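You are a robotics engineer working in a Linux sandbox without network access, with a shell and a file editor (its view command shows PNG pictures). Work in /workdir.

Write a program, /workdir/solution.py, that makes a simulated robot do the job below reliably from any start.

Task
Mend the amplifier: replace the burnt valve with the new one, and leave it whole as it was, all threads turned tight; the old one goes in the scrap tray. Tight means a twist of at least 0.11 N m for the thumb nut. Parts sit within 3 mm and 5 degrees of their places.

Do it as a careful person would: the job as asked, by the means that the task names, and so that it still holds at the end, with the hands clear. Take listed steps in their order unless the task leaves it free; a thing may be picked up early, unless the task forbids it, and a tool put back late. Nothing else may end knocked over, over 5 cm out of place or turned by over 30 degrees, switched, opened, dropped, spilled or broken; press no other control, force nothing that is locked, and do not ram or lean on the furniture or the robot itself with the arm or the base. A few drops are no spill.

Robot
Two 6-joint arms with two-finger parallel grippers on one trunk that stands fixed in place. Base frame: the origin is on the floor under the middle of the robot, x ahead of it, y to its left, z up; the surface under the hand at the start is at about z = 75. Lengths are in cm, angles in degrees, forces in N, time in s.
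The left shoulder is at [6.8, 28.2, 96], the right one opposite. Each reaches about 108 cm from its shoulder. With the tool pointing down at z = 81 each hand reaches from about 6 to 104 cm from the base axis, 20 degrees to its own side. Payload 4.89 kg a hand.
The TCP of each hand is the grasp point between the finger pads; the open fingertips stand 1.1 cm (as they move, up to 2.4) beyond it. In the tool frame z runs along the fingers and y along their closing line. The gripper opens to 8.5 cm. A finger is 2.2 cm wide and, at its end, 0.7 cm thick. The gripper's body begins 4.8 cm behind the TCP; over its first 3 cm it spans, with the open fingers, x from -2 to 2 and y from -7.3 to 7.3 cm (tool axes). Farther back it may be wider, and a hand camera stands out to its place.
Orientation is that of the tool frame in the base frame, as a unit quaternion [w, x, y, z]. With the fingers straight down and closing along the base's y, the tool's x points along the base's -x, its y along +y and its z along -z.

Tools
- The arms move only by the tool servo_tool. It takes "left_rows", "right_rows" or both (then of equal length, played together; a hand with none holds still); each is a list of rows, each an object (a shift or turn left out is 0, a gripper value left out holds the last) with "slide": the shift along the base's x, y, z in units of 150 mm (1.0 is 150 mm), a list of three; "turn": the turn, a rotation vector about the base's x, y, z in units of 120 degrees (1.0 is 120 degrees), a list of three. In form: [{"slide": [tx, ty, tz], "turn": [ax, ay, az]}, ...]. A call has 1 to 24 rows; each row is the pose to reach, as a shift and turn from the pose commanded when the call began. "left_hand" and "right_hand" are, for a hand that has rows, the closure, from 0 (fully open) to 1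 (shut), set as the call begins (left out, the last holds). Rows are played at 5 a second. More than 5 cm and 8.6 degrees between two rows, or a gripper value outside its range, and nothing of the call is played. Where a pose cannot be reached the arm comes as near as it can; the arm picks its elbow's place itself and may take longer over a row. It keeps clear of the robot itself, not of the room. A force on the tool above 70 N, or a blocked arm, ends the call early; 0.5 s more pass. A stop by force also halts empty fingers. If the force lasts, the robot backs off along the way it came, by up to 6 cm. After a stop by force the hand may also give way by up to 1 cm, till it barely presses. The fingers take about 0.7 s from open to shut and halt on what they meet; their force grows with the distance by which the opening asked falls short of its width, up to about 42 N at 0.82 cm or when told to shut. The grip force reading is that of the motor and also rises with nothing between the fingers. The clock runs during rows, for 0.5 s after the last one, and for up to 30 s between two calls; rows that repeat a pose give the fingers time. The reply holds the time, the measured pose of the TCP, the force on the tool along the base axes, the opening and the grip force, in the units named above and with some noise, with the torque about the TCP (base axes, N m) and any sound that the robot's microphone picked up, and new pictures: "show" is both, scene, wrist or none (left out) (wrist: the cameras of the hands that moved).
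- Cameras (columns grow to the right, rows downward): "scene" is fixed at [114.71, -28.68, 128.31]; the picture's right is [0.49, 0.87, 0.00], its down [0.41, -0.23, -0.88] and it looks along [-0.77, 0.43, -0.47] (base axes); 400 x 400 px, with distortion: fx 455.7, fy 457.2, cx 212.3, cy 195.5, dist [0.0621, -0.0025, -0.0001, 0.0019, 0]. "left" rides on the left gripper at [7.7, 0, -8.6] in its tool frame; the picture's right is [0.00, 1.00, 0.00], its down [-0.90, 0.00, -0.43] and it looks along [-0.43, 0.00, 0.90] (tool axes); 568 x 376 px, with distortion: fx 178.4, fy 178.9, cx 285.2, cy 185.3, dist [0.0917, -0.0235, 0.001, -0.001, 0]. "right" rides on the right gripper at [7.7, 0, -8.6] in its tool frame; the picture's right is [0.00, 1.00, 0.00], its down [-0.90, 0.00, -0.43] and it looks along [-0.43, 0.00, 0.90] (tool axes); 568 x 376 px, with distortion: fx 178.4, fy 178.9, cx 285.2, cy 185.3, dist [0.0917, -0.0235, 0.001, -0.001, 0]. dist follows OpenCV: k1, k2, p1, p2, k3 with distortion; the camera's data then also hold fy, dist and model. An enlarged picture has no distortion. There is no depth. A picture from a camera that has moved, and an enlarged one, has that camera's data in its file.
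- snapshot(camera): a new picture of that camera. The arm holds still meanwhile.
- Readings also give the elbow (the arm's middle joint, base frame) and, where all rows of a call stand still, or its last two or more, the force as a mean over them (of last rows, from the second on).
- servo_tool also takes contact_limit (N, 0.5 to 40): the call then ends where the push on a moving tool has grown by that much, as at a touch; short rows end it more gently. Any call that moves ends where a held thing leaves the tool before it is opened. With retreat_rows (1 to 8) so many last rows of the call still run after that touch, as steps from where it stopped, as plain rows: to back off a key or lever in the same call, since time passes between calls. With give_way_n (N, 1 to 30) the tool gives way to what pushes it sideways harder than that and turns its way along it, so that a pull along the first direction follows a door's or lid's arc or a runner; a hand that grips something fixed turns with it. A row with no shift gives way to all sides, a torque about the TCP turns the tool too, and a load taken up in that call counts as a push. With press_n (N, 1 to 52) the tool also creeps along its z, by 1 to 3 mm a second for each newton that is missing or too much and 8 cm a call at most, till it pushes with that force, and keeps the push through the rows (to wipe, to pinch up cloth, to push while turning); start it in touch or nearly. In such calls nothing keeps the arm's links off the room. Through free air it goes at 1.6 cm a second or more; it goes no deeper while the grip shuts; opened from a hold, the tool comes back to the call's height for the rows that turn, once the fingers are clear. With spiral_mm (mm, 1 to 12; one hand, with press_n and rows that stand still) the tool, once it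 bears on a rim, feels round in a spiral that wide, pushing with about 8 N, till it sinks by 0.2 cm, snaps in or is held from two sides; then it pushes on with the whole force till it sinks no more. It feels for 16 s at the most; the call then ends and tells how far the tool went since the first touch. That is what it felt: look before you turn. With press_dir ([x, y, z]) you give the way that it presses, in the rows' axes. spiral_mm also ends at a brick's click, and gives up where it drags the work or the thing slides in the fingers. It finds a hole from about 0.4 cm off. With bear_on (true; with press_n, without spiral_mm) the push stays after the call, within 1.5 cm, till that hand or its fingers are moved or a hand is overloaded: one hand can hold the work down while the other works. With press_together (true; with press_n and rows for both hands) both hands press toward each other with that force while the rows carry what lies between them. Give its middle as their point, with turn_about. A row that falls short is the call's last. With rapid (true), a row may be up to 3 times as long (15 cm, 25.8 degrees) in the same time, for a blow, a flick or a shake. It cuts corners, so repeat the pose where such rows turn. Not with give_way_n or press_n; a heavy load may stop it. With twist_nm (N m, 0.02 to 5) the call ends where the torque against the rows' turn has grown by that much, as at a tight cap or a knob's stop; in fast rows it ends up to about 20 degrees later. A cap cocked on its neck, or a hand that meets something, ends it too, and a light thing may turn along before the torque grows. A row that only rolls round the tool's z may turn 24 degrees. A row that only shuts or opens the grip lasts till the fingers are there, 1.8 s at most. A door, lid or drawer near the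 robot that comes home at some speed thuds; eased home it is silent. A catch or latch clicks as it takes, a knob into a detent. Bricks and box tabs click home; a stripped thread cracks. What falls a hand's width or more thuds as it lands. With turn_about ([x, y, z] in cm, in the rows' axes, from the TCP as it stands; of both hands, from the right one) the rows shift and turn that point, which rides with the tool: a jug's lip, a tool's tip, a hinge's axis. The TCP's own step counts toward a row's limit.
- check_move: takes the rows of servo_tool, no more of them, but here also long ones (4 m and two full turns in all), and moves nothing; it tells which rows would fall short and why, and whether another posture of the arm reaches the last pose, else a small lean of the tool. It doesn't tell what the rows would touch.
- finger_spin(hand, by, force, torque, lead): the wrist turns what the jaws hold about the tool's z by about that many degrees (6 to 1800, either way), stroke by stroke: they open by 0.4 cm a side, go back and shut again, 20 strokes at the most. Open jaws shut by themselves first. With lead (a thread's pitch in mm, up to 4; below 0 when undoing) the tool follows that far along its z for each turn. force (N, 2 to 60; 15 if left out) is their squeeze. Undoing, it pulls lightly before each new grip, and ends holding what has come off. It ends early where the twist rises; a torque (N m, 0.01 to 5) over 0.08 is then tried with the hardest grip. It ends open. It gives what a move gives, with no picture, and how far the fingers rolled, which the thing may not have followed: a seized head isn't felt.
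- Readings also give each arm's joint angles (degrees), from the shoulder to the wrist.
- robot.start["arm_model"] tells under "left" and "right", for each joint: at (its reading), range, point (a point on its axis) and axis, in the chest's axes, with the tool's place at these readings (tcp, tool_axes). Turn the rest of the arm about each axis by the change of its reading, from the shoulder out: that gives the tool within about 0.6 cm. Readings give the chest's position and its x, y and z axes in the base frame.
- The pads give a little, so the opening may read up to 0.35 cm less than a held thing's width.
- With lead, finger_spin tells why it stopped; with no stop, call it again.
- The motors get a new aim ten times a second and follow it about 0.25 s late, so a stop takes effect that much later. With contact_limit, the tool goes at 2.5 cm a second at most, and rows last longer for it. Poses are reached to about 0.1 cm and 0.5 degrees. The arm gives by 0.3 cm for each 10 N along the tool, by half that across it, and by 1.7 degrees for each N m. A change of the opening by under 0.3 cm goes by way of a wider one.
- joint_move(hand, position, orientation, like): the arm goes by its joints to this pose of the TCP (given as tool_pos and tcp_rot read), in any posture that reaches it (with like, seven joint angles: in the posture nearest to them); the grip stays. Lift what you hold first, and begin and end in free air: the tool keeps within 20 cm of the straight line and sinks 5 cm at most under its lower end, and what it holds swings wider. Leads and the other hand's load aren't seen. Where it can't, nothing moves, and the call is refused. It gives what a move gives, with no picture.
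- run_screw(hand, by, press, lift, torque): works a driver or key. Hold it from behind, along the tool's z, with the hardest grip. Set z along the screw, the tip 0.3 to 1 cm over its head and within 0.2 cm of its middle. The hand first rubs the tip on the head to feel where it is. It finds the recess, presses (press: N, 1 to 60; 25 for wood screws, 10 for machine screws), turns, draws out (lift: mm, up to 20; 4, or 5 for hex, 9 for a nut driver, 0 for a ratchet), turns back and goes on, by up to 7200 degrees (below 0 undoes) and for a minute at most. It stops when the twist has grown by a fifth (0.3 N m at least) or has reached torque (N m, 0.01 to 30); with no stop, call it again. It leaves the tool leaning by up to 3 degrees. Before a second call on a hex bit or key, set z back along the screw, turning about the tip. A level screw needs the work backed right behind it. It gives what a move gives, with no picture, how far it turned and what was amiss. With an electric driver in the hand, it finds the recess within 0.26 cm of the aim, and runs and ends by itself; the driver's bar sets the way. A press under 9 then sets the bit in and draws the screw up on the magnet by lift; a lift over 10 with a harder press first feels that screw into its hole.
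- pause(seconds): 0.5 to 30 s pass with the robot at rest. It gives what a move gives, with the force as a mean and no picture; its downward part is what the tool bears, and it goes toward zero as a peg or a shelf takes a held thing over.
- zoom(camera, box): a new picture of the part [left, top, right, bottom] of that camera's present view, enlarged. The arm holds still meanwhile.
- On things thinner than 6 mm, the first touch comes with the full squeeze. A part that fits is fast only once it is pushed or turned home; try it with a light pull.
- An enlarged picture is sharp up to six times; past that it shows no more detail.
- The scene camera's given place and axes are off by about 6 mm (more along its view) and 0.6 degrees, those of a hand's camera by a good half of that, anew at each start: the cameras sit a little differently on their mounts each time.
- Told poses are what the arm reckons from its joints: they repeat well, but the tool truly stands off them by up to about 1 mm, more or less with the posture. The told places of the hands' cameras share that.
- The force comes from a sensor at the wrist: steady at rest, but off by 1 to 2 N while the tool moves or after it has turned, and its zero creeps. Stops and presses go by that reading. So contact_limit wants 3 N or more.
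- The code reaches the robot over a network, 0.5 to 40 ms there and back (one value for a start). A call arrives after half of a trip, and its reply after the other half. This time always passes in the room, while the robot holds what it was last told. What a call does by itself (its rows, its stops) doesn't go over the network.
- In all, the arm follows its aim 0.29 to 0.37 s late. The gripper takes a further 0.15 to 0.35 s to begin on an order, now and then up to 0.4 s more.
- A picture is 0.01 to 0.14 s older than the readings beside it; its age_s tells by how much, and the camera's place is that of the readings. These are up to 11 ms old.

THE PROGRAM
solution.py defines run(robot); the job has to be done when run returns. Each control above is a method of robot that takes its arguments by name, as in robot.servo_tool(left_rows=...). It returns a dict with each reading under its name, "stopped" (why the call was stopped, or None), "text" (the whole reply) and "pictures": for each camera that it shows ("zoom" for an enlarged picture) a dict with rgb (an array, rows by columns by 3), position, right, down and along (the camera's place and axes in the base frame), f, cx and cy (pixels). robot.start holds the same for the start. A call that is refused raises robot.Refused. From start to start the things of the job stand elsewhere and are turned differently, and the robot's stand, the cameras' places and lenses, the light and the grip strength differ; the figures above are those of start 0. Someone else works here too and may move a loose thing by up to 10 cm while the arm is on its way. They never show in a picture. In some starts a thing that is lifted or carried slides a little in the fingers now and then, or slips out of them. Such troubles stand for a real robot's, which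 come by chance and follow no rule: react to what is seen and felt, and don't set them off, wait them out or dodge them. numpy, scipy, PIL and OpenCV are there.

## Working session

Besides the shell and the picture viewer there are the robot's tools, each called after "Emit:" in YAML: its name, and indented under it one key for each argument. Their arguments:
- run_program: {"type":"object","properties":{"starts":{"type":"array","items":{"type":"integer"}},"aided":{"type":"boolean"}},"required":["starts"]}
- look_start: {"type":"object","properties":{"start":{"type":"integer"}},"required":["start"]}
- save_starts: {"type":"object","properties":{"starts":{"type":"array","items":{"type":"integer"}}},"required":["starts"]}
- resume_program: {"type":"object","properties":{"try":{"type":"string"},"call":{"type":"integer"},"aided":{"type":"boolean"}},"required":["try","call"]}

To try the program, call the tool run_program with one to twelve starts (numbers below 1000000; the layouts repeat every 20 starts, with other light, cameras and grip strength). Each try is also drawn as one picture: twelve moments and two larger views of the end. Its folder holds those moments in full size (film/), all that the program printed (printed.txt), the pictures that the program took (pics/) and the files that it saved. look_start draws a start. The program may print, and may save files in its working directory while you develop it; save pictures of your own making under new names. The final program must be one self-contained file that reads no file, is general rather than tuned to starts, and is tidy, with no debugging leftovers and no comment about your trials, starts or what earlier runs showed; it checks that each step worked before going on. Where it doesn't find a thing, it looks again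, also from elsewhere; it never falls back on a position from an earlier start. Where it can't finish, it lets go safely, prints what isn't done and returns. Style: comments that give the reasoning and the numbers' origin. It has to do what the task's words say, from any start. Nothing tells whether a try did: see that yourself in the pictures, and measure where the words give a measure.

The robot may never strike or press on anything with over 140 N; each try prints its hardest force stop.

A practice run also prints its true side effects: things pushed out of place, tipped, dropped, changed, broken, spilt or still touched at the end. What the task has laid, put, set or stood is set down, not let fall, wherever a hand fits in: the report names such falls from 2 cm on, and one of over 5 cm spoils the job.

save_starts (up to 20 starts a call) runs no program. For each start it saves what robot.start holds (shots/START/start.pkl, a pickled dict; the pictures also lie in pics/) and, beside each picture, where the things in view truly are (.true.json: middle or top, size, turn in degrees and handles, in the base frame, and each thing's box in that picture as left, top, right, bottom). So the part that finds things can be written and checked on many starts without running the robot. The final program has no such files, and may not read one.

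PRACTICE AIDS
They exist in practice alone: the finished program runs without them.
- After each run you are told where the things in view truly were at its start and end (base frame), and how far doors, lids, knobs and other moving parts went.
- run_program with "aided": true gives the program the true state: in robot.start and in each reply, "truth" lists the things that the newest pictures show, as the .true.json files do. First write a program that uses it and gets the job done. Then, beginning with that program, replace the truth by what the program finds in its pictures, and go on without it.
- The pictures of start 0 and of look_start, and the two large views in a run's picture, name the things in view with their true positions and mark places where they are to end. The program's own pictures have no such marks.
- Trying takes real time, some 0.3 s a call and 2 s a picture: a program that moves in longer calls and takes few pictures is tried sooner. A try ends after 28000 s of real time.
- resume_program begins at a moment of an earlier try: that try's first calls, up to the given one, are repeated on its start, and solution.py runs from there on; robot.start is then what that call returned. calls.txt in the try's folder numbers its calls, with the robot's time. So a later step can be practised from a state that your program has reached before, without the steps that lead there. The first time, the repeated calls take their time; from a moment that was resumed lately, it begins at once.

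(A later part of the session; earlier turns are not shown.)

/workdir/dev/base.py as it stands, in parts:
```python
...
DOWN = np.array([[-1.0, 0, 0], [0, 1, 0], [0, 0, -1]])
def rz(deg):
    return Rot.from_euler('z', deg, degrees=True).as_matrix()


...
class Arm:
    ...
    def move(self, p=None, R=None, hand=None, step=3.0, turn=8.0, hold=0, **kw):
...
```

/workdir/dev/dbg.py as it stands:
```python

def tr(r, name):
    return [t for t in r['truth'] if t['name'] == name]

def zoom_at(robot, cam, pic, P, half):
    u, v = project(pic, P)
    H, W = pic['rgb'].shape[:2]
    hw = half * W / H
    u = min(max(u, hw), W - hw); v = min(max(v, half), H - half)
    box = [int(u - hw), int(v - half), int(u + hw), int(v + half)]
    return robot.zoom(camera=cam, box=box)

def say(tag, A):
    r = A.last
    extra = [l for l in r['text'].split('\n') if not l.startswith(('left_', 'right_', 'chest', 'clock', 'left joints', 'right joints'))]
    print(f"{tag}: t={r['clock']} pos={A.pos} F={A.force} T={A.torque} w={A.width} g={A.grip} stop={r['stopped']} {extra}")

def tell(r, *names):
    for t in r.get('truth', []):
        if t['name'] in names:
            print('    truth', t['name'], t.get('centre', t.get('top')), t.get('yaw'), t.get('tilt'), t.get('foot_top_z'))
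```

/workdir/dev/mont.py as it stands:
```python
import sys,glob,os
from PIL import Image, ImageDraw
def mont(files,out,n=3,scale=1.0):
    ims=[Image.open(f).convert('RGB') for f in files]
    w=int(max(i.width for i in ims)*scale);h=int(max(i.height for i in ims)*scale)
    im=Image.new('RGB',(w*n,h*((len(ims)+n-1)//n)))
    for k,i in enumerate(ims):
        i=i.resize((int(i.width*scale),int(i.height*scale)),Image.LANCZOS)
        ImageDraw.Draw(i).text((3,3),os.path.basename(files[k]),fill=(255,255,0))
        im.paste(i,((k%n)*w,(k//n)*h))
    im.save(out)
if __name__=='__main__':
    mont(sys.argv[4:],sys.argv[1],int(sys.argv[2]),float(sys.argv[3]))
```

Emit:
resume_program:
  try: "004_start0"
  call: 23
  aided: true

```text
start 0: the program ran to its end; ended at 382 s after 53 calls; force stops 0; side effects: none; picture: runs/005_start0/film.png
truly, at the start (base frame, cm): valve guard middle [61.0, 13.0, 87.2], turned -90.0 degrees; new valve middle [58.7, 28.5, 77.8], turned -166.0 degrees; power valve middle [61.0, 17.4, 83.1], turned -90.0 degrees; power valve middle [61.0, 8.6, 83.1], turned -90.0 degrees; screening can middle [61.0, 13.0, 82.7], turned -90.0 degrees; thumb nut middle [61.0, 21.5, 88.7], turned -90.0 degrees; thumb nut middle [61.0, 4.5, 88.7], turned -90.0 degrees; burnt valve middle [61.0, 13.0, 82.2], turned -90.0 degrees; scrap top [65.0, -7.0, 75.4], turned -90.0 degrees; valve holder middle [65.0, 30.0, 76.2], turned -90.0 degrees; scrap tray middle [65.0, -7.0, 76.4], turned -90.0 degrees; amplifier middle [64.0, 13.0, 81.9], turned -90.0 degrees; marker middle [75.8, 34.9, 75.7], turned -86.0 degrees; charger switch middle [80.7, 28.6, 78.0], turned to -12.0 degrees (shut -12.0, open 12.0); drive middle [81.8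, 44.0, 80.8], turned -90.0 degrees; guitar pick middle [76.9, -6.9, 75.1], turned -90.0 degrees
truly, at the end (base frame, cm): valve guard middle [61.0, 13.0, 87.2], turned -90.0 degrees; new valve middle [58.7, 28.5, 77.8], turned -166.0 degrees; power valve middle [61.0, 17.4, 83.1], turned -90.0 degrees; power valve middle [61.0, 8.6, 83.1], turned -90.0 degrees; screening can middle [61.0, 13.0, 82.7], turned -90.0 degrees; thumb nut middle [50.0, 42.0, 75.7], turned -89.0 degrees; thumb nut middle [49.9, -8.0, 75.7], turned 152.0 degrees; burnt valve middle [61.0, 13.0, 82.2], turned -90.0 degrees; scrap top [65.0, -7.0, 75.4], turned -90.0 degrees; amplifier middle [64.0, 13.0, 81.9], turned -90.0 degrees; valve holder middle [65.0, 30.0, 76.2], turned -90.0 degrees; charger switch middle [80.7, 28.6, 78.0], turned to -12.0 degrees (shut -12.0, open 12.0); battery middle [81.0, 18.3, 75.7], turned -82.0 degrees; second spring contact middle [83.5, 24.0, 77.6], slid to -0.0 (shut 0.0, open 0.4); battery middle [80.0, 15.0, 75.7], turned -104.0 degrees; marker middle [75.8, 34.9, 75.7], turned -86.0 degrees
truly, parts that move: charger switch turns from -12 (shut) to 12 (open) degrees: -12 at the start, -12 to -12 on the way, -12 at the end; second spring contact slides from 0 (shut) to 4 (open) mm: -0 at the start, -0 to -0 on the way, -0 at the end; copy button slides from 0 (shut) to 2 (open) mm: -0 at the start, -0 to -0 on the way, -0 at the end
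t: t=299.4 pos=[61.02  4.49 90.81] F=[ 1.1 -0.8  2.2] T=[0.22 0.18 0.  ] w=2.21 g=42.4 stop=None []
turned: t=302.3 pos=[61.02  4.49 90.87] F=[-1.   1.2 -1. ] T=[-0.24 -0.13  0.  ] w=2.21 g=41.9 stop=None []
open: t=303.9 pos=[61.01  4.49 90.86] F=[-0.8  1.  -1.2] T=[-0.2  -0.1   0.02] w=3.26 g=0.1 stop=None []
back: t=306.7 pos=[61.02  4.49 90.87] F=[ 1.8 -1.   2.2] T=[0.23 0.23 0.01] w=3.26 g=0.2 stop=None []
shut: t=308.0 pos=[61.02  4.49 90.87] F=[ 1.7 -0.6  2.2] T=[0.18 0.22 0.01] w=2.21 g=42.4 stop=None []
turned: t=310.8 pos=[60.99  4.49 90.9 ] F=[-0.6  0.8 -1.5] T=[-0.18 -0.1  -0.01] w=2.21 g=42.1 stop=None []
open: t=312.2 pos=[60.99  4.49 90.91] F=[-0.5  1.  -1.4] T=[-0.2  -0.07  0.01] w=3.26 g=0.0 stop=None []
back: t=315.1 pos=[60.99  4.5  90.92] F=[ 2.  -0.9  2.5] T=[0.21 0.26 0.  ] w=3.26 g=0.0 stop=None []
shut: t=316.7 pos=[60.99  4.5  90.89] F=[ 1.4 -1.4  2. ] T=[ 0.3   0.24 -0.01] w=2.21 g=41.6 stop=None []
turned: t=319.5 pos=[60.99  4.5  90.95] F=[-0.6  0.8 -1.2] T=[-0.18 -0.08  0.01] w=2.21 g=41.2 stop=None []
open: t=320.7 pos=[60.99  4.5  90.95] F=[-0.3  0.7 -1.3] T=[-0.17 -0.03  0.03] w=3.26 g=0.0 stop=None []
back: t=323.6 pos=[61.    4.51 90.94] F=[ 1.7 -1.2  2.2] T=[0.25 0.21 0.  ] w=3.26 g=0.0 stop=None []
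    truth thumb nut [50.0, 42.0, 75.7] -89.0 0 [75.0, 76.5]
    truth thumb nut [61.0, 4.5, 89.1] 151.0 0 [88.4, 89.9]
    truth amplifier [64.0, 13.0, 81.9] -90.0 0 [75.0, 88.9]
spin: t=362.8 pos=[60.92  4.5  91.63] F=[-0.7  1.  -2.2] T=[-0.22 -0.11  0.01] w=2.21 g=41.4 stop=it has come off its thread and is still held ['fingers rolled: -540.0', 'strokes: 4', 'stopped: it has come off its thread and is still held']
    truth thumb nut [50.0, 42.0, 75.7] -89.0 0 [75.0, 76.5]
    truth thumb nut [61.0, 4.5, 89.7] -29.0 0 [89.0, 90.5]
    truth amplifier [64.0, 13.0, 81.9] -90.0 0 [75.0, 88.9]
up: t=363.9 pos=[60.9   4.48 95.62] F=[-1.6  1.2 -2.9] T=[-0.24 -0.23  0.01] w=2.21 g=41.4 stop=None []
down: t=372.2 pos=[50.02 -8.01 77.66] F=[ 0.1 -0.4  1. ] T=[0.07 0.01 0.01] w=2.21 g=41.9 stop=stopped in row 1 (right hand): the force on the tool changed by as much as was asked; the commanded pose now lies on the row's line, as far along as the tool got ["stopped in row 1 (right hand): the force on the tool changed by as much as was asked; the commanded pose now lies on the row's line, as far along as the tool got"]
    truth thumb nut [50.0, 42.0, 75.7] -89.0 0 [75.0, 76.5]
    truth thumb nut [49.9, -8.0, 75.7] 152.0 0 [75.0, 76.5]
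```

```bash
cd /workdir; grep -v "^left_\|^right_\|^chest" runs/005_start0/printed.txt | cut -c1-200| head -30; tail -22 runs/005_start0/calls.txt;  python3 dev/mont.py view/m.png 3 1 $(ls runs/005_start0/pics/*.png | tail -n 6)
```

```text
up: t=246.1 pos=[60.97 21.56 95.63] F=[ 1.5  1.8 -2.3] T=[-0.37  0.22 -0.04] w=2.21 g=41.6 stop=None []
down: t=253.6 pos=[50.   42.04 77.58] F=[ 0.3 -0.2  0. ] T=[ 0.   -0.01  0.  ] w=2.21 g=41.6 stop=stopped in row 1 (left hand): the force on the tool changed by as much as was asked; the commanded pos
    truth thumb nut [50.0, 42.0, 75.7] -89.0 0 [75.0, 76.5]
    truth thumb nut [61.0, 4.5, 88.7] -90.0 0 [88.0, 89.5]
at: t=262.4 pos=[60.95  4.47 90.61] F=[ 0.4 -0.3  0.7] T=[0.06 0.05 0.02] w=3.64 g=0.0 stop=None []
clock: 262.4
right joints allow a turn about the tool's z of: [140.0, -200.0]
back: t=264.2 pos=[61.    4.51 90.6 ] F=[ 2.1 -1.   2. ] T=[0.23 0.28 0.  ] w=3.64 g=0.0 stop=None []
clock: 264.2
right joints allow a turn about the tool's z of: [20.0, -320.0]
shut: t=265.6 pos=[61.    4.52 90.6 ] F=[ 1.7 -1.2  2.2] T=[ 0.26  0.23 -0.01] w=2.21 g=41.5 stop=None []
turned: t=268.5 pos=[61.    4.5  90.65] F=[-0.5  1.1 -1.3] T=[-0.22 -0.08  0.  ] w=2.21 g=42.3 stop=None []
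open: t=269.7 pos=[61.    4.5  90.65] F=[-0.9  1.1 -1.4] T=[-0.22 -0.11  0.02] w=3.26 g=0.0 stop=None []
back: t=272.5 pos=[61.02  4.5  90.64] F=[ 1.4 -1.   1.9] T=[ 0.22  0.18 -0.01] w=3.26 g=0.0 stop=None []
shut: t=273.9 pos=[60.99  4.5  90.69] F=[ 1.2 -0.8  2.7] T=[ 0.24  0.25 -0.02] w=2.21 g=41.3 stop=None []
turned: t=276.8 pos=[60.99  4.52 90.74] F=[-1.4  0.6 -1.1] T=[-0.14 -0.17 -0.01] w=2.21 g=42.1 stop=None []
open: t=278.0 pos=[60.99  4.52 90.74] F=[-1.   0.4 -1.1] T=[-0.13 -0.15  0.  ] w=3.26 g=0.2 stop=None []
back: t=280.8 pos=[60.99  4.5  90.72] F=[ 0.6 -1.2  1.9] T=[0.25 0.08 0.  ] w=3.26 g=0.1 stop=None []
shut: t=282.1 pos=[61.    4.48 90.73] F=[ 1.1 -1.1  2.1] T=[ 0.17  0.16 -0.01] w=2.21 g=42.0 stop=None []
turned: t=284.9 pos=[61.    4.5  90.78] F=[-1.2  1.2 -1.3] T=[-0.23 -0.14 -0.02] w=2.21 g=42.2 stop=None []
open: t=286.7 pos=[61.    4.5  90.78] F=[-1.2  1.1 -1.7] T=[-0.2  -0.17  0.01] w=3.26 g=0.0 stop=None []
back: t=289.6 pos=[61.01  4.51 90.78] F=[ 0.8 -1.   2.2] T=[ 0.21  0.08 -0.01] w=3.26 g=0.2 stop=None []
shut: t=291.0 pos=[61.02  4.5  90.78] F=[ 1.4 -1.1  2.3] T=[0.2  0.12 0.  ] w=2.21 g=42.1 stop=None []
turned: t=293.8 pos=[61.02  4.48 90.86] F=[-0.2  1.  -1.5] T=[-0.2  -0.06  0.  ] w=2.21 g=41.7 stop=None []
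open: t=295.1 pos=[61.02  4.48 90.86] F=[-0.9  0.9 -1.4] T=[-0.18 -0.12  0.02] w=3.26 g=0.1 stop=None []
back: t=298.0 pos=[61.03  4.48 90.81] F=[ 1.7 -1.1  2.2] T=[ 0.24  0.22 -0.01] w=3.26 g=0.1 stop=None []
shut: t=299.4 pos=[61.02  4.49 90.81] F=[ 1.1 -0.8  2.2] T=[0.22 0.18 0.  ] w=2.21 g=42.4 stop=None []
turned: t=302.3 pos=[61.02  4.49 90.87] F=[-1.   1.2 -1. ] T=[-0.24 -0.13  0.  ] w=2.21 g=41.9 stop=None []
open: t=303.9 pos=[61.01  4.49 90.86] F=[-0.8  1.  -1.2] T=[-0.2  -0.1   0.02] w=3.26 g=0.1 stop=None []
back: t=306.7 pos=[61.02  4.49 90.87] F=[ 1.8 -1.   2.2] T=[0.23 0.23 0.01] w=3.26 g=0.2 stop=None []
55 310.8 s servo_tool
56 312.2 s servo_tool
57 315.1 s servo_tool
58 316.7 s servo_tool
59 319.5 s servo_tool
60 320.7 s servo_tool
61 323.6 s servo_tool
62 323.6 s snapshot
63 325.4 s servo_tool
64 362.8 s finger_spin
65 362.8 s snapshot
66 363.9 s servo_tool
67 369.1 s servo_tool
68 370.7 s servo_tool
69 372.2 s servo_tool
70 374.2 s servo_tool
71 376.5 s servo_tool
72 378.5 s servo_tool
73 380.9 s servo_tool
74 381.0 s zoom
75 382.2 s servo_tool
76 382.3 s zoom
```

View /workdir/view/m.png

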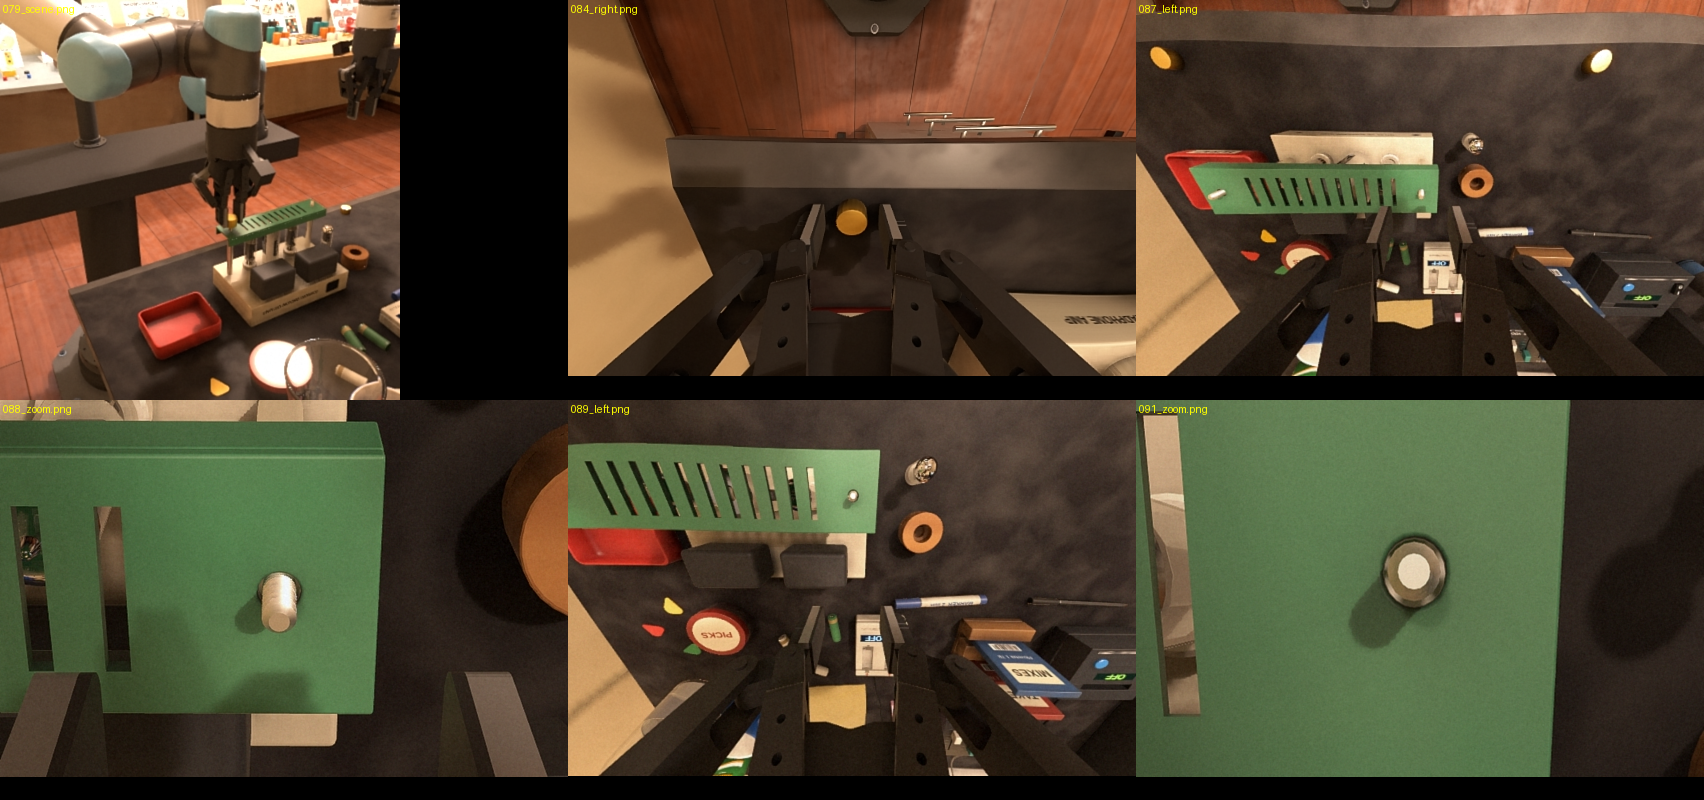

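```bash
cd /workdir; cat > dev/ex1.py <<'E'
def run(robot):
    L, R = Arm(robot, 'left'), Arm(robot, 'right')
    sc = robot.snapshot(camera='scene')['pictures']['scene']
    def cl(w): return 1 - w / 8.5
    Q = rz(-90) @ DOWN
    L.move([61, 13, 96], Q, hand=cl(6.5)); print(L.last['text'])
    r = L.move([61, 13, 88.4], show='wrist'); say('at guard', L)
    L.move(hand=1.0); say('shut', L)
    zoom_at(robot, 'scene', sc, [61, 13, 87], 70)
    r = L.move([61, 13, 90], step=0.5); say('lift', L)
    r = L.move([61, 13, 94], show='wrist', hold=3); say('lift', L); tell(r, 'valve guard')
    L.move([50, 20, 94]); L.move([50, 20, 79])
    L.move([50, 20, 76], contact_limit=4); say('down', L)
    r = L.move(hand=cl(6.5), show='wrist'); tell(r, 'valve guard')
    L.move([50, 20, 96])
    r = L.move([61, 13, 94], hand=cl(5), show='wrist'); zoom_at(robot, 'left', r['pictures']['left'], [61, 13, 84], 45)
    r = L.move([61, 13, 86.2], show='wrist'); say('at can', L)
    L.move(hand=cl(2.5)); say('shut', L)
    zoom_at(robot, 'scene', sc, [61, 13, 84], 50)
    for k in range(8):
        L.move(L.p + [0, 0, 0.25], hold=2); say('pull', L)
    r = robot.snapshot(camera='scene'); tell(r, 'screening can', 'amplifier', 'burnt valve')
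E
cat dev/base.py dev/dbg.py dev/ex1.py > solution.py
```

```text
(no output)
```

Emit:
resume_program:
  try: "005_start0"
  call: 76
  aided: true

```text
start 0: the program ran to its end; ended at 414 s after 26 calls; force stops 0; side effects: va can is still touched; picture: runs/006_start0/film.png
truly, at the start (base frame, cm): valve guard middle [61.0, 13.0, 87.2], turned -90.0 degrees; new valve middle [58.7, 28.5, 77.8], turned -166.0 degrees; power valve middle [61.0, 17.4, 83.1], turned -90.0 degrees; power valve middle [61.0, 8.6, 83.1], turned -90.0 degrees; screening can middle [61.0, 13.0, 82.7], turned -90.0 degrees; thumb nut middle [61.0, 21.5, 88.7], turned -90.0 degrees; thumb nut middle [61.0, 4.5, 88.7], turned -90.0 degrees; burnt valve middle [61.0, 13.0, 82.2], turned -90.0 degrees; scrap top [65.0, -7.0, 75.4], turned -90.0 degrees; valve holder middle [65.0, 30.0, 76.2], turned -90.0 degrees; scrap tray middle [65.0, -7.0, 76.4], turned -90.0 degrees; amplifier middle [64.0, 13.0, 81.9], turned -90.0 degrees; marker middle [75.8, 34.9, 75.7], turned -86.0 degrees; charger switch middle [80.7, 28.6, 78.0], turned to -12.0 degrees (shut -12.0, open 12.0); drive middle [81.8, 44.0, 80.8], turned -90.0 degrees; guitar pick middle [76.9, -6.9, 75.1], turned -90.0 degrees
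truly, at the end (base frame, cm): valve guard middle [49.8, 20.0, 75.6], turned -90.0 degrees; new valve middle [58.7, 28.5, 77.8], turned -166.0 degrees; power valve middle [61.0, 17.4, 83.1], turned -90.0 degrees; power valve middle [61.0, 8.6, 83.1], turned -90.0 degrees; screening can middle [61.0, 13.0, 84.7], turned -90.0 degrees; thumb nut middle [50.0, 42.0, 75.7], turned -89.0 degrees; thumb nut middle [49.9, -8.0, 75.7], turned 152.0 degrees; burnt valve middle [61.0, 13.0, 82.2], turned -90.0 degrees; scrap top [65.0, -7.0, 75.4], turned -90.0 degrees; amplifier middle [64.0, 13.0, 81.9], turned -90.0 degrees; valve holder middle [65.0, 30.0, 76.2], turned -90.0 degrees; battery middle [80.0, 15.0, 75.7], turned -104.0 degrees; scrap tray middle [65.0, -7.0, 76.4], turned -90.0 degrees; battery middle [81.0, 18.3, 75.7], turned -82.0 degrees; tin lid middle [80.0, 1.0, 77.8], turned -90.0 degrees; pick tin middle [80.0, 1.0, 76.5], turned -90.0 degrees
truly, parts that move: charger switch turns from -12 (shut) to 12 (open) degrees: -12 at the start, -12 to -12 on the way, -12 at the end; second spring contact slides from 0 (shut) to 4 (open) mm: -0 at the start, -0 to -0 on the way, -0 at the end; first spring contact slides from 0 (shut) to 4 (open) mm: -0 at the start, -0 to -0 on the way, -0 at the end
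_force: 0.0
right_joint angles: [5.2, -11.9, 0.0, 106.9, 95.2, 89.9, 4.9]
right_elbow: [-2.81, -42.09, 137.6]
left joints allow a turn about the tool's z of: [100.0, -250.0]
chest position: [-0.0, 0.0, 96.01]
chest axes: [[1.0, 0.0, 0.0], [0.0, 1.0, 0.0], [0.0, 0.0, 1.0]]
at guard: t=386.7 pos=[60.99 13.02 88.37] F=[-0.9 -1.8  0.2] T=[ 0.33 -0.14  0.01] w=6.49 g=0.1 stop=None []
shut: t=388.7 pos=[60.99 13.03 88.34] F=[-1.  -1.7  0.4] T=[ 0.3  -0.17  0.01] w=4.39 g=41.4 stop=None []
lift: t=390.2 pos=[61.   13.03 89.96] F=[-1.5 -1.6 -1.3] T=[ 0.31 -0.23  0.  ] w=4.39 g=41.4 stop=None []
lift: t=391.8 pos=[60.95 13.03 93.95] F=[-1.1 -1.6 -1.3] T=[ 0.31 -0.17 -0.01] w=4.39 g=41.9 stop=None []
    truth valve guard [61.0, 13.0, 92.8] -90.0 0 [92.1, 93.6]
down: t=396.8 pos=[50.   19.99 77.22] F=[ 0.2 -0.3  0.1] T=[ 0.03 -0.02  0.  ] w=4.39 g=40.9 stop=stopped in row 1 (left hand): the force on the tool changed by as much as was asked; the commanded pose now lies on the row's line, as far along as the tool got ["stopped in row 1 (left hand): the force on the tool changed by as much as was asked; the commanded pose now lies on the row's line, as far along as the tool got"]
    truth valve guard [49.8, 20.0, 75.6] -90.0 4 [74.7, 76.5]
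at can: t=402.9 pos=[61.   13.03 86.18] F=[ 0.   0.1 -0.1] T=[-0.03  0.    0.  ] w=5.0 g=0.0 stop=None []
shut: t=404.4 pos=[61.   13.04 86.18] F=[ 0.3 -0.2  0.3] T=[0.03 0.03 0.  ] w=3.03 g=20.8 stop=None []
pull: t=405.6 pos=[61.02 13.04 86.48] F=[ 0.2 -0.2 -0.4] T=[0.02 0.04 0.  ] w=3.03 g=20.6 stop=None ['heard: pop']
pull: t=406.9 pos=[60.99 13.05 86.68] F=[ 0.4  0.1 -0.5] T=[-0.02  0.04 -0.01] w=3.03 g=21.0 stop=None []
pull: t=408.1 pos=[60.99 13.02 86.97] F=[ 0.3  0.1 -0.5] T=[-0.03  0.05 -0.01] w=3.03 g=20.2 stop=None []
pull: t=409.3 pos=[60.97 13.05 87.19] F=[ 0.4  0.1 -0.5] T=[-0.02  0.06  0.  ] w=3.03 g=20.4 stop=None []
pull: t=410.6 pos=[61.   13.05 87.45] F=[ 0.2  0.2 -0.7] T=[-0.04  0.02 -0.01] w=3.03 g=20.7 stop=None []
pull: t=411.8 pos=[60.99 13.05 87.65] F=[ 0.   0.  -0.6] T=[-0.02 -0.01 -0.01] w=3.03 g=20.1 stop=None []
pull: t=413.0 pos=[60.97 13.05 87.98] F=[ 0.1  0.  -0.6] T=[-0.02  0.01 -0.01] w=3.03 g=20.2 stop=None []
pull: t=414.2 pos=[60.98 13.05 88.18] F=[ 0.   0.3 -0.6] T=[-0.06  0.   -0.02] w=3.03 g=20.7 stop=None []
    truth screening can [61.0, 13.0, 84.7] -90.0 0 [81.2, 88.2]
    truth burnt valve [61.0, 13.0, 82.2] -90.0 0 [79.3, 85.0]
    truth amplifier [64.0, 13.0, 81.9] -90.0 0 [75.0, 88.9]
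```

```bash
cd /workdir; d=$(ls -d runs/* | tail -1); tail -1 $d/calls.txt; python3 dev/mont.py view/m.png 3 1 $(ls $d/pics/*.png | tail -n 9)
```

```text
102 414.3 s snapshot
```

View /workdir/view/m.png

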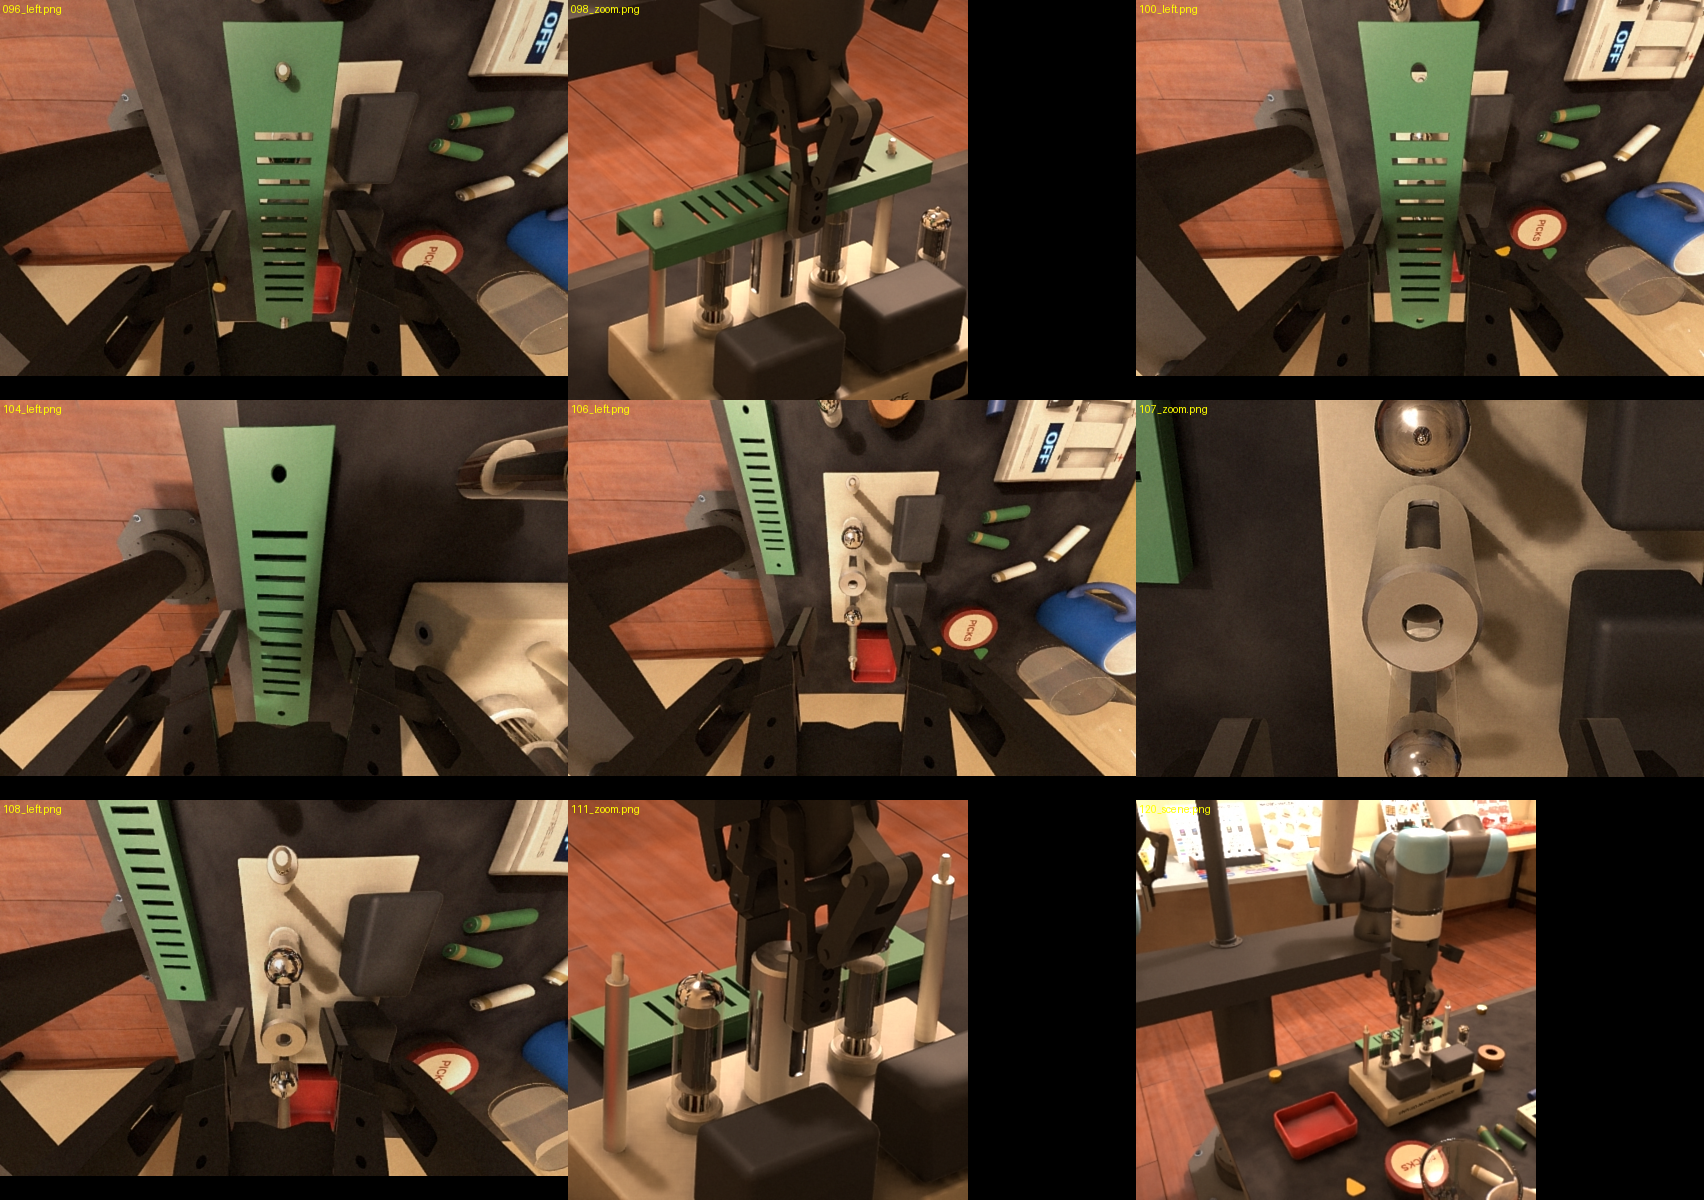

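```bash
cd /workdir; cat > dev/ex1.py <<'E'
def run(robot):
    L, R = Arm(robot, 'left'), Arm(robot, 'right')
    sc = robot.snapshot(camera='scene')['pictures']['scene']
    def cl(w): return 1 - w / 8.5
    Q = rz(-90) @ DOWN
    r = L.move([61, 13, 98], show='wrist'); say('lift', L)
    zoom_at(robot, 'scene', sc, [61, 13, 82], 33)
    L.move([60, 44, 98]); L.move([60, 44, 83])
    L.move([60, 44, 80], contact_limit=4); say('down', L)
    r = L.move(hand=cl(5), show='wrist'); tell(r, 'screening can')
    L.move([60, 44, 98])
    L.move([50, 13, 98], DOWN)
    r = L.move([54, 13, 85], show='wrist'); zoom_at(robot, 'left', r['pictures']['left'], [61, 13, 81], 31)
    L.move([54, 13, 96]); L.move([61, 13, 96], Q, hand=cl(4))
    r = L.move([61, 13, 84.6], show='wrist'); say('at valve', L)
    L.move(hand=cl(1.6)); say('shut', L)
    zoom_at(robot, 'scene', sc, [61, 13, 83], 40)
    for k in range(12):
        L.move(L.p + [0, 0, 0.1], hold=2); say('pull', L)
    r = robot.snapshot(camera='scene'); tell(r, 'screening can', 'amplifier', 'burnt valve')
    r = L.move([61, 13, 97], show='wrist'); say('lift', L); tell(r, 'burnt valve')
    zoom_at(robot, 'left', r['pictures']['left'], [61, 13, 80], 31)
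    zoom_at(robot, 'left', r['pictures']['left'], [61, 13, 94], 40)
    zoom_at(robot, 'scene', sc, [61, 13, 80], 33)
    r = L.move([68.7, 13, 97], DOWN, show='wrist')
    zoom_at(robot, 'left', r['pictures']['left'], [61, 13, 80], 31)
E
cat dev/base.py dev/dbg.py dev/ex1.py > solution.py
```

```text
(no output)
```

Emit:
resume_program:
  try: "006_start0"
  call: 102
  aided: true

```text
start 0: the program ran to its end; ended at 458 s after 35 calls; force stops 0; side effects: va burnt is still touched; picture: runs/007_start0/film.png
truly, at the start (base frame, cm): valve guard middle [61.0, 13.0, 87.2], turned -90.0 degrees; new valve middle [58.7, 28.5, 77.8], turned -166.0 degrees; power valve middle [61.0, 17.4, 83.1], turned -90.0 degrees; power valve middle [61.0, 8.6, 83.1], turned -90.0 degrees; screening can middle [61.0, 13.0, 82.7], turned -90.0 degrees; thumb nut middle [61.0, 21.5, 88.7], turned -90.0 degrees; thumb nut middle [61.0, 4.5, 88.7], turned -90.0 degrees; burnt valve middle [61.0, 13.0, 82.2], turned -90.0 degrees; scrap top [65.0, -7.0, 75.4], turned -90.0 degrees; valve holder middle [65.0, 30.0, 76.2], turned -90.0 degrees; scrap tray middle [65.0, -7.0, 76.4], turned -90.0 degrees; amplifier middle [64.0, 13.0, 81.9], turned -90.0 degrees; marker middle [75.8, 34.9, 75.7], turned -86.0 degrees; charger switch middle [80.7, 28.6, 78.0], turned to -12.0 degrees (shut -12.0, open 12.0); drive middle [81.8, 44.0, 80.8], turned -90.0 degrees; guitar pick middle [76.9, -6.9, 75.1], turned -90.0 degrees
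truly, at the end (base frame, cm): valve guard middle [49.8, 20.0, 75.6], turned -90.0 degrees; new valve middle [58.7, 28.5, 77.8], turned -166.0 degrees; power valve middle [61.0, 17.4, 83.1], turned -90.0 degrees; power valve middle [61.0, 8.6, 83.1], turned -90.0 degrees; screening can middle [59.9, 43.9, 78.5], turned -90.0 degrees; thumb nut middle [50.0, 42.0, 75.7], turned -89.0 degrees; thumb nut middle [49.9, -8.0, 75.7], turned 152.0 degrees; burnt valve middle [68.7, 13.1, 94.5], turned 0.0 degrees; scrap top [65.0, -7.0, 75.4], turned -90.0 degrees; amplifier middle [64.0, 13.0, 81.9], turned -90.0 degrees; battery middle [80.0, 15.0, 75.7], turned -104.0 degrees; tin lid middle [80.0, 1.0, 77.8], turned -90.0 degrees; battery middle [81.0, 18.3, 75.7], turned -82.0 degrees; second spring contact middle [83.5, 24.0, 77.6], slid to -0.0 (shut 0.0, open 0.4); pick tin middle [80.0, 1.0, 76.5], turned -90.0 degrees; valve holder middle [65.0, 30.0, 76.2], turned -90.0 degrees
truly, parts that move: charger switch turns from -12 (shut) to 12 (open) degrees: -12 at the start, -12 to -12 on the way, -12 at the end; second spring contact slides from 0 (shut) to 4 (open) mm: -0 at the start, -0 to -0 on the way, -0 at the end; copy button slides from 0 (shut) to 2 (open) mm: -0 at the start, -0 to -0 on the way, -0 at the end
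lift: t=415.7 pos=[60.93 13.   98.04] F=[-0.1 -0.2 -0.6] T=[ 0.   -0.01 -0.01] w=3.03 g=20.5 stop=None []
down: t=421.6 pos=[59.93 43.96 81.9 ] F=[0. 0. 0.] T=[-0.03 -0.01  0.  ] w=3.03 g=20.8 stop=stopped in row 1 (left hand): the force on the tool changed by as much as was asked; the commanded pose now lies on the row's line, as far along as the tool got ["stopped in row 1 (left hand): the force on the tool changed by as much as was asked; the commanded pose now lies on the row's line, as far along as the tool got"]
    truth screening can [59.9, 43.9, 78.5] -90.0 0 [75.0, 82.0]
at valve: t=435.4 pos=[61.01 13.03 84.62] F=[0.3 0.  0. ] T=[-0.01  0.03  0.01] w=4.05 g=0.1 stop=None []
shut: t=436.7 pos=[61.01 13.03 84.64] F=[-0.3  0.2  0.1] T=[-0.08  0.01 -0.01] w=2.07 g=17.7 stop=None []
pull: t=438.8 pos=[61.01 13.03 84.64] F=[-0.1  0.  -2.9] T=[-0.07 -0.06  0.  ] w=2.07 g=17.4 stop=None []
pull: t=440.0 pos=[61.02 13.03 84.65] F=[-0.3 -0.2 -6.7] T=[-0.05 -0.03  0.  ] w=2.07 g=18.4 stop=None []
pull: t=441.3 pos=[61.02 13.05 84.78] F=[-0.4  0.  -6.5] T=[-0.06 -0.01  0.  ] w=2.07 g=17.8 stop=None []
pull: t=442.5 pos=[61.03 13.06 84.9 ] F=[-0.4 -0.2 -9.4] T=[-0.02  0.   -0.02] w=2.07 g=17.5 stop=None []
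pull: t=443.7 pos=[61.03 13.06 84.9 ] F=[-0.4 -0.4 -9.4] T=[ 0.   -0.02 -0.01] w=2.07 g=17.4 stop=None []
pull: t=445.8 pos=[61.01 13.04 85.28] F=[-0.8  0.4  1.8] T=[-0.04 -0.02  0.  ] w=2.07 g=17.8 stop=None ['heard: pop']
pull: t=447.0 pos=[61.01 13.04 85.27] F=[-0.2  0.3 -0.4] T=[-0.06 -0.05 -0.01] w=2.07 g=17.6 stop=None []
pull: t=448.3 pos=[61.03 13.03 85.37] F=[-0.5  0.2 -0.9] T=[-0.04 -0.06 -0.02] w=2.07 g=17.4 stop=None []
pull: t=449.5 pos=[61.02 13.01 85.47] F=[-0.1  0.3 -0.6] T=[-0.05 -0.01 -0.01] w=2.07 g=17.3 stop=None []
pull: t=450.7 pos=[61.02 13.02 85.56] F=[-0.4  0.  -0.7] T=[-0.02 -0.05  0.  ] w=2.07 g=17.7 stop=None []
pull: t=452.0 pos=[61.03 13.05 85.68] F=[ 0.1  0.4 -0.8] T=[-0.08  0.01 -0.01] w=2.07 g=18.1 stop=None []
pull: t=453.2 pos=[61.02 13.04 85.76] F=[-0.1  0.3 -0.7] T=[-0.07 -0.01 -0.01] w=2.07 g=18.0 stop=None []
    truth screening can [59.9, 43.9, 78.5] -90.0 0 [75.0, 82.0]
    truth burnt valve [61.0, 13.0, 83.3] -90.0 0 [80.4, 86.1]
    truth amplifier [64.0, 13.0, 81.9] -90.0 0 [75.0, 88.9]
lift: t=454.6 pos=[61.01 13.03 97.03] F=[-0.2  0.2 -1. ] T=[-0.04 -0.01 -0.01] w=2.07 g=17.6 stop=None []
    truth burnt valve [61.0, 13.0, 94.5] -90.0 0 [91.7, 97.4]
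```

```bash
cd /workdir; d=$(ls -d runs/* | tail -1); tail -1 $d/calls.txt; python3 dev/mont.py view/m.png 3 1 $(ls $d/pics/*.png | tail -n 14)
```

```text
137 457.8 s zoom
```

View /workdir/view/m.png

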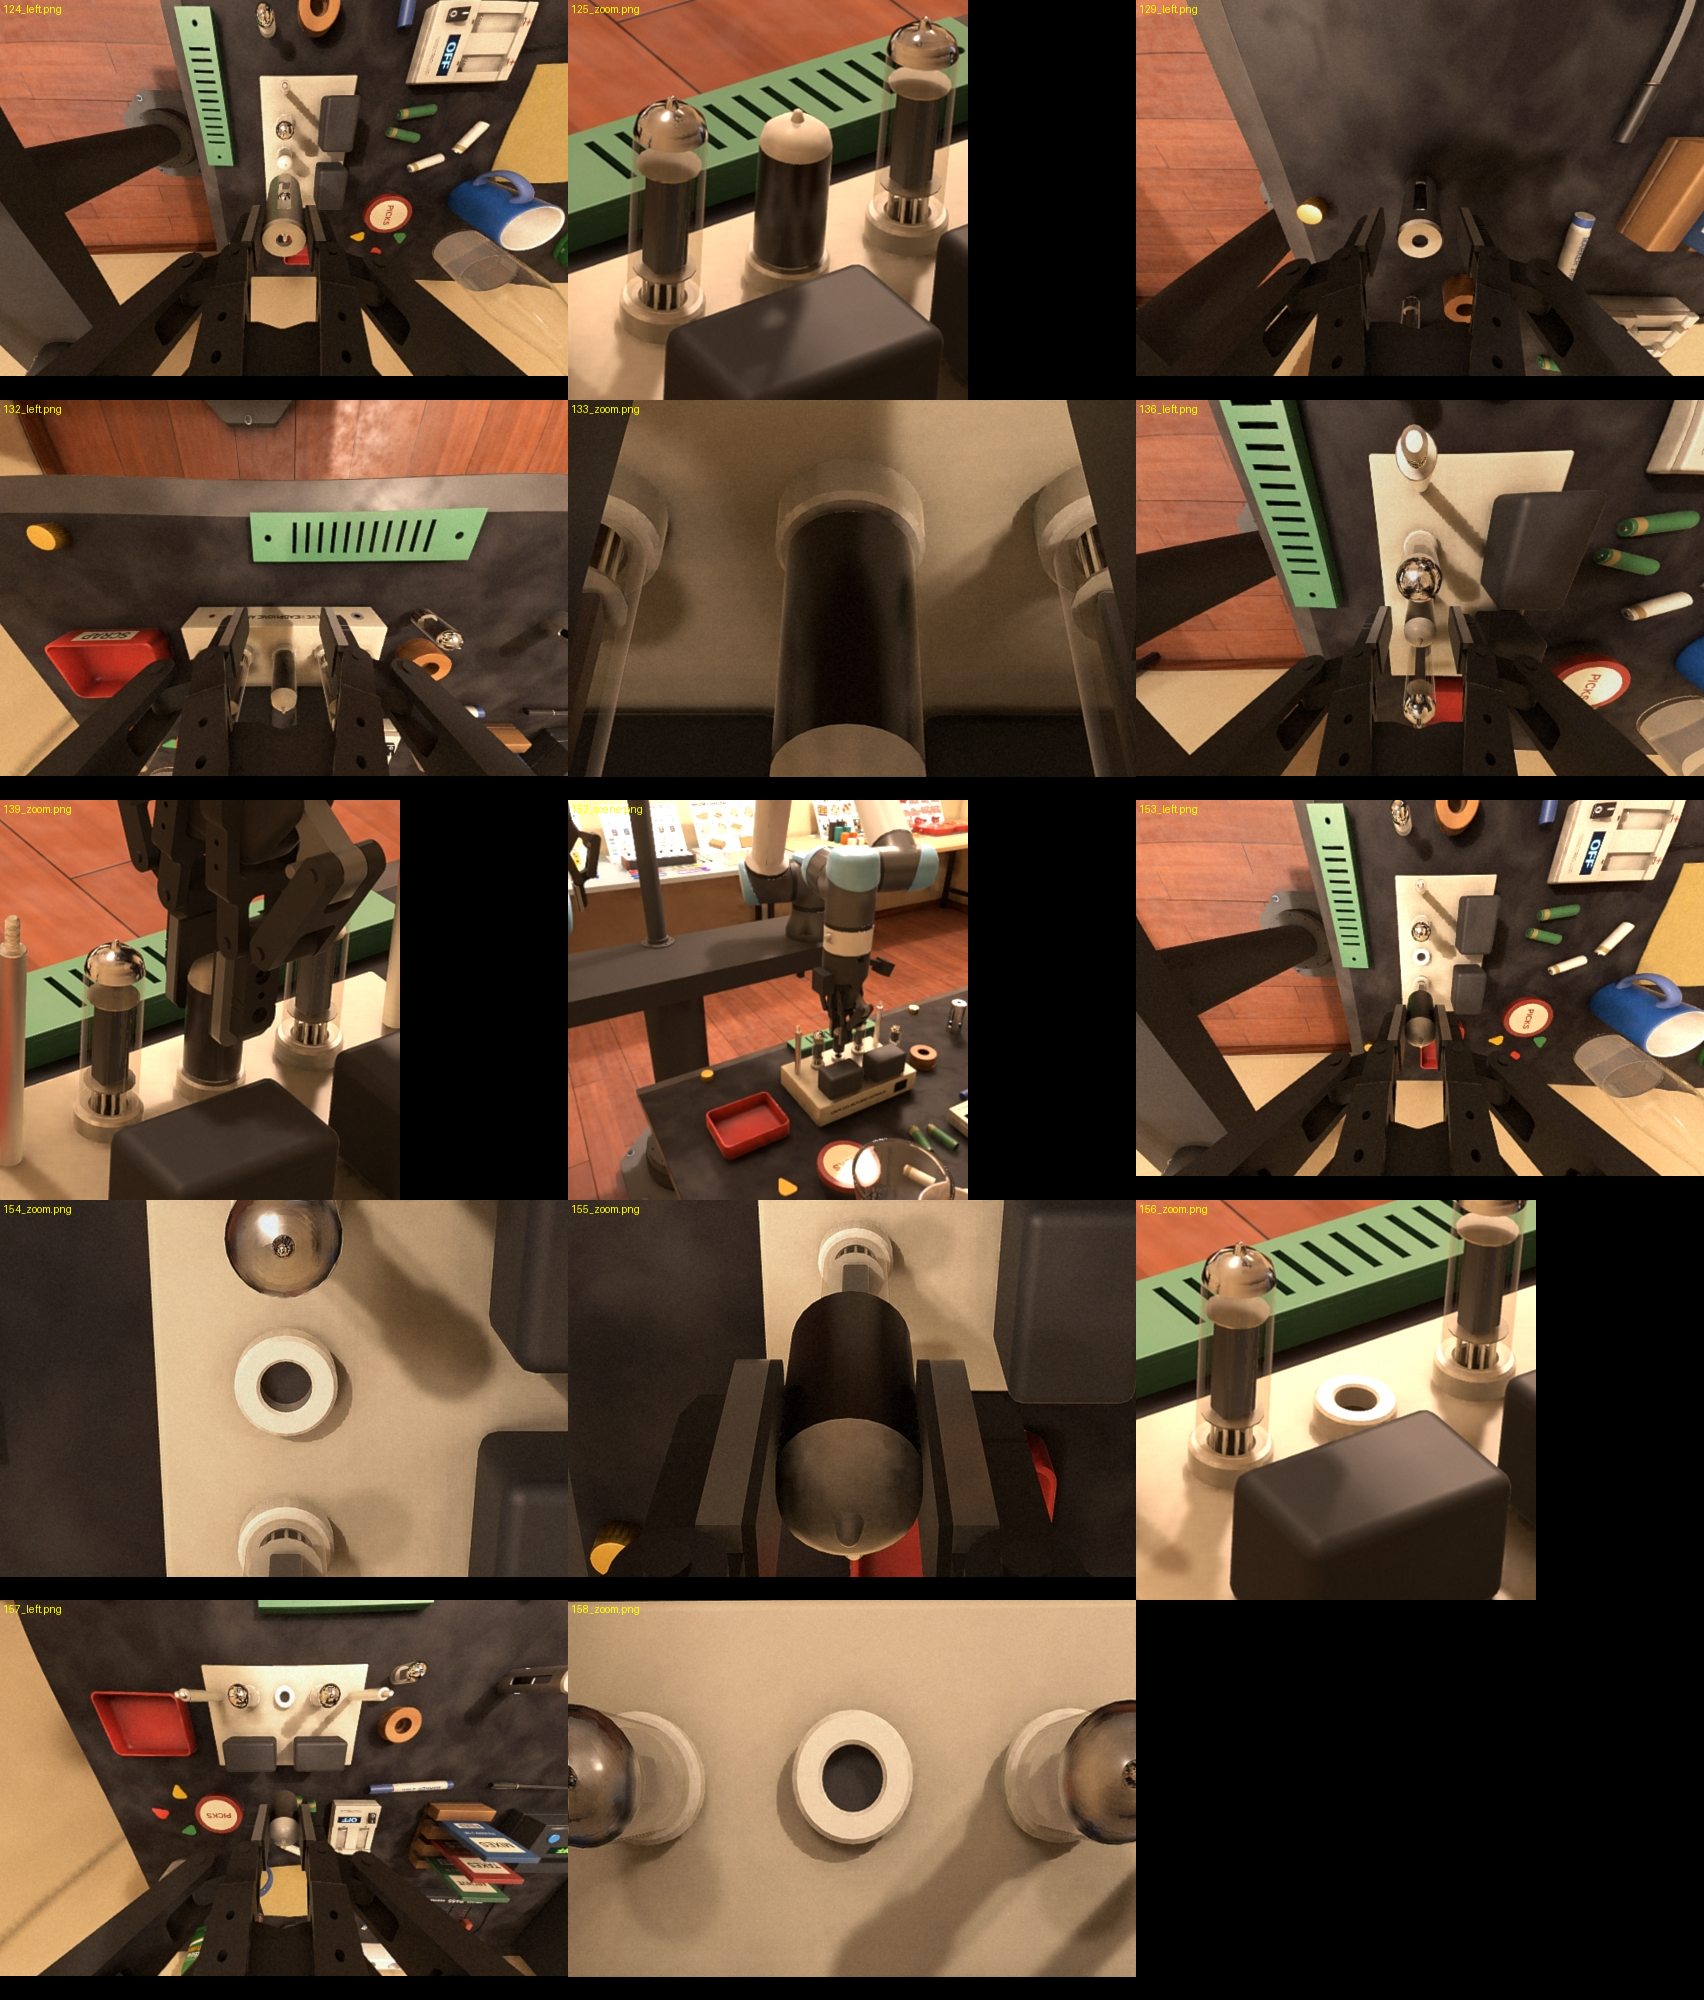

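```bash
cd /workdir; sed -i 's/stop={r\[.stopped.\]} {extra}/{[e[:150] for e in extra]}/' dev/dbg.py; cat > dev/ex1.py <<'E'
def run(robot):
    L, R = Arm(robot, 'left'), Arm(robot, 'right')
    sc = robot.snapshot(camera='scene')['pictures']['scene']
    def cl(w): return 1 - w / 8.5
    Q = rz(-90) @ DOWN
    R.move([40, -35, 110])
    L.move([65, -7, 97], Q); L.move([65, -7, 82])
    L.move([65, -7, 79], contact_limit=4); say('down', L)
    r = L.move(hand=cl(4), show='wrist'); tell(r, 'burnt valve')
    L.move([65, -7, 97]); L.move([58.7, 28.5, 97])
    L.move([58.7, 28.5, 80.3]); L.move(hand=cl(1.4)); say('shut', L)
    r = L.move([58.7, 28.5, 97], show='wrist'); tell(r, 'new valve')
    zoom_at(robot, 'left', r['pictures']['left'], [58.7, 28.5, 95.5], 40)
    L.move([61, 13, 97])
    for dx, dy in [(0.4, 0), (0.3, 0), (0.2, 0), (0, 0.2), (0.1, 0)]:
        L.move([61 + dx, 13 + dy, 86.2])
        L.move([61 + dx, 13 + dy, 84.3], contact_limit=4, step=0.3); say(f'try {dx} {dy}', L)
        r = robot.snapshot(camera='scene'); tell(r, 'new valve', 'amplifier')
        if L.pos[2] < 85.1: break
    for k in range(8):
        r = L.move(L.p - [0, 0, 0.1], hold=1); say('push', L)
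        if L.force[2] > 22: break
    r = robot.snapshot(camera='scene'); tell(r, 'new valve', 'amplifier')
    L.move(hand=cl(4)); L.move([61, 13, 98])
    zoom_at(robot, 'scene', sc, [61, 13, 82], 33)
    L.move([59.93, 43.96, 98], hand=cl(5)); L.move([59.93, 43.96, 82]); L.move(hand=cl(2.3)); say('shut', L)
    r = L.move([59.93, 43.96, 98], show='wrist'); tell(r, 'screening can')
    L.move([61, 13, 98])
    for dx, dy in [(0.4, 0), (0.3, 0), (0.2, 0), (0, 0.2), (0.1, 0), (0, 0)]:
        L.move([61 + dx, 13 + dy, 92.5])
        L.move([61 + dx, 13 + dy, 86], contact_limit=4, step=0.5); say(f'try {dx} {dy}', L)
        r = robot.snapshot(camera='scene'); tell(r, 'new valve', 'screening can', 'amplifier')
        if L.pos[2] < 86.6: break
    for k in range(8):
        r = L.move(L.p - [0, 0, 0.1], hold=1); say('push', L)
        if L.force[2] > 15: break
    r = robot.snapshot(camera='scene'); tell(r, 'new valve', 'screening can', 'amplifier')
    L.move(hand=cl(5)); L.move([61, 13, 98])
E
cat dev/base.py dev/dbg.py dev/ex1.py > solution.py
```

```text
(no output)
```

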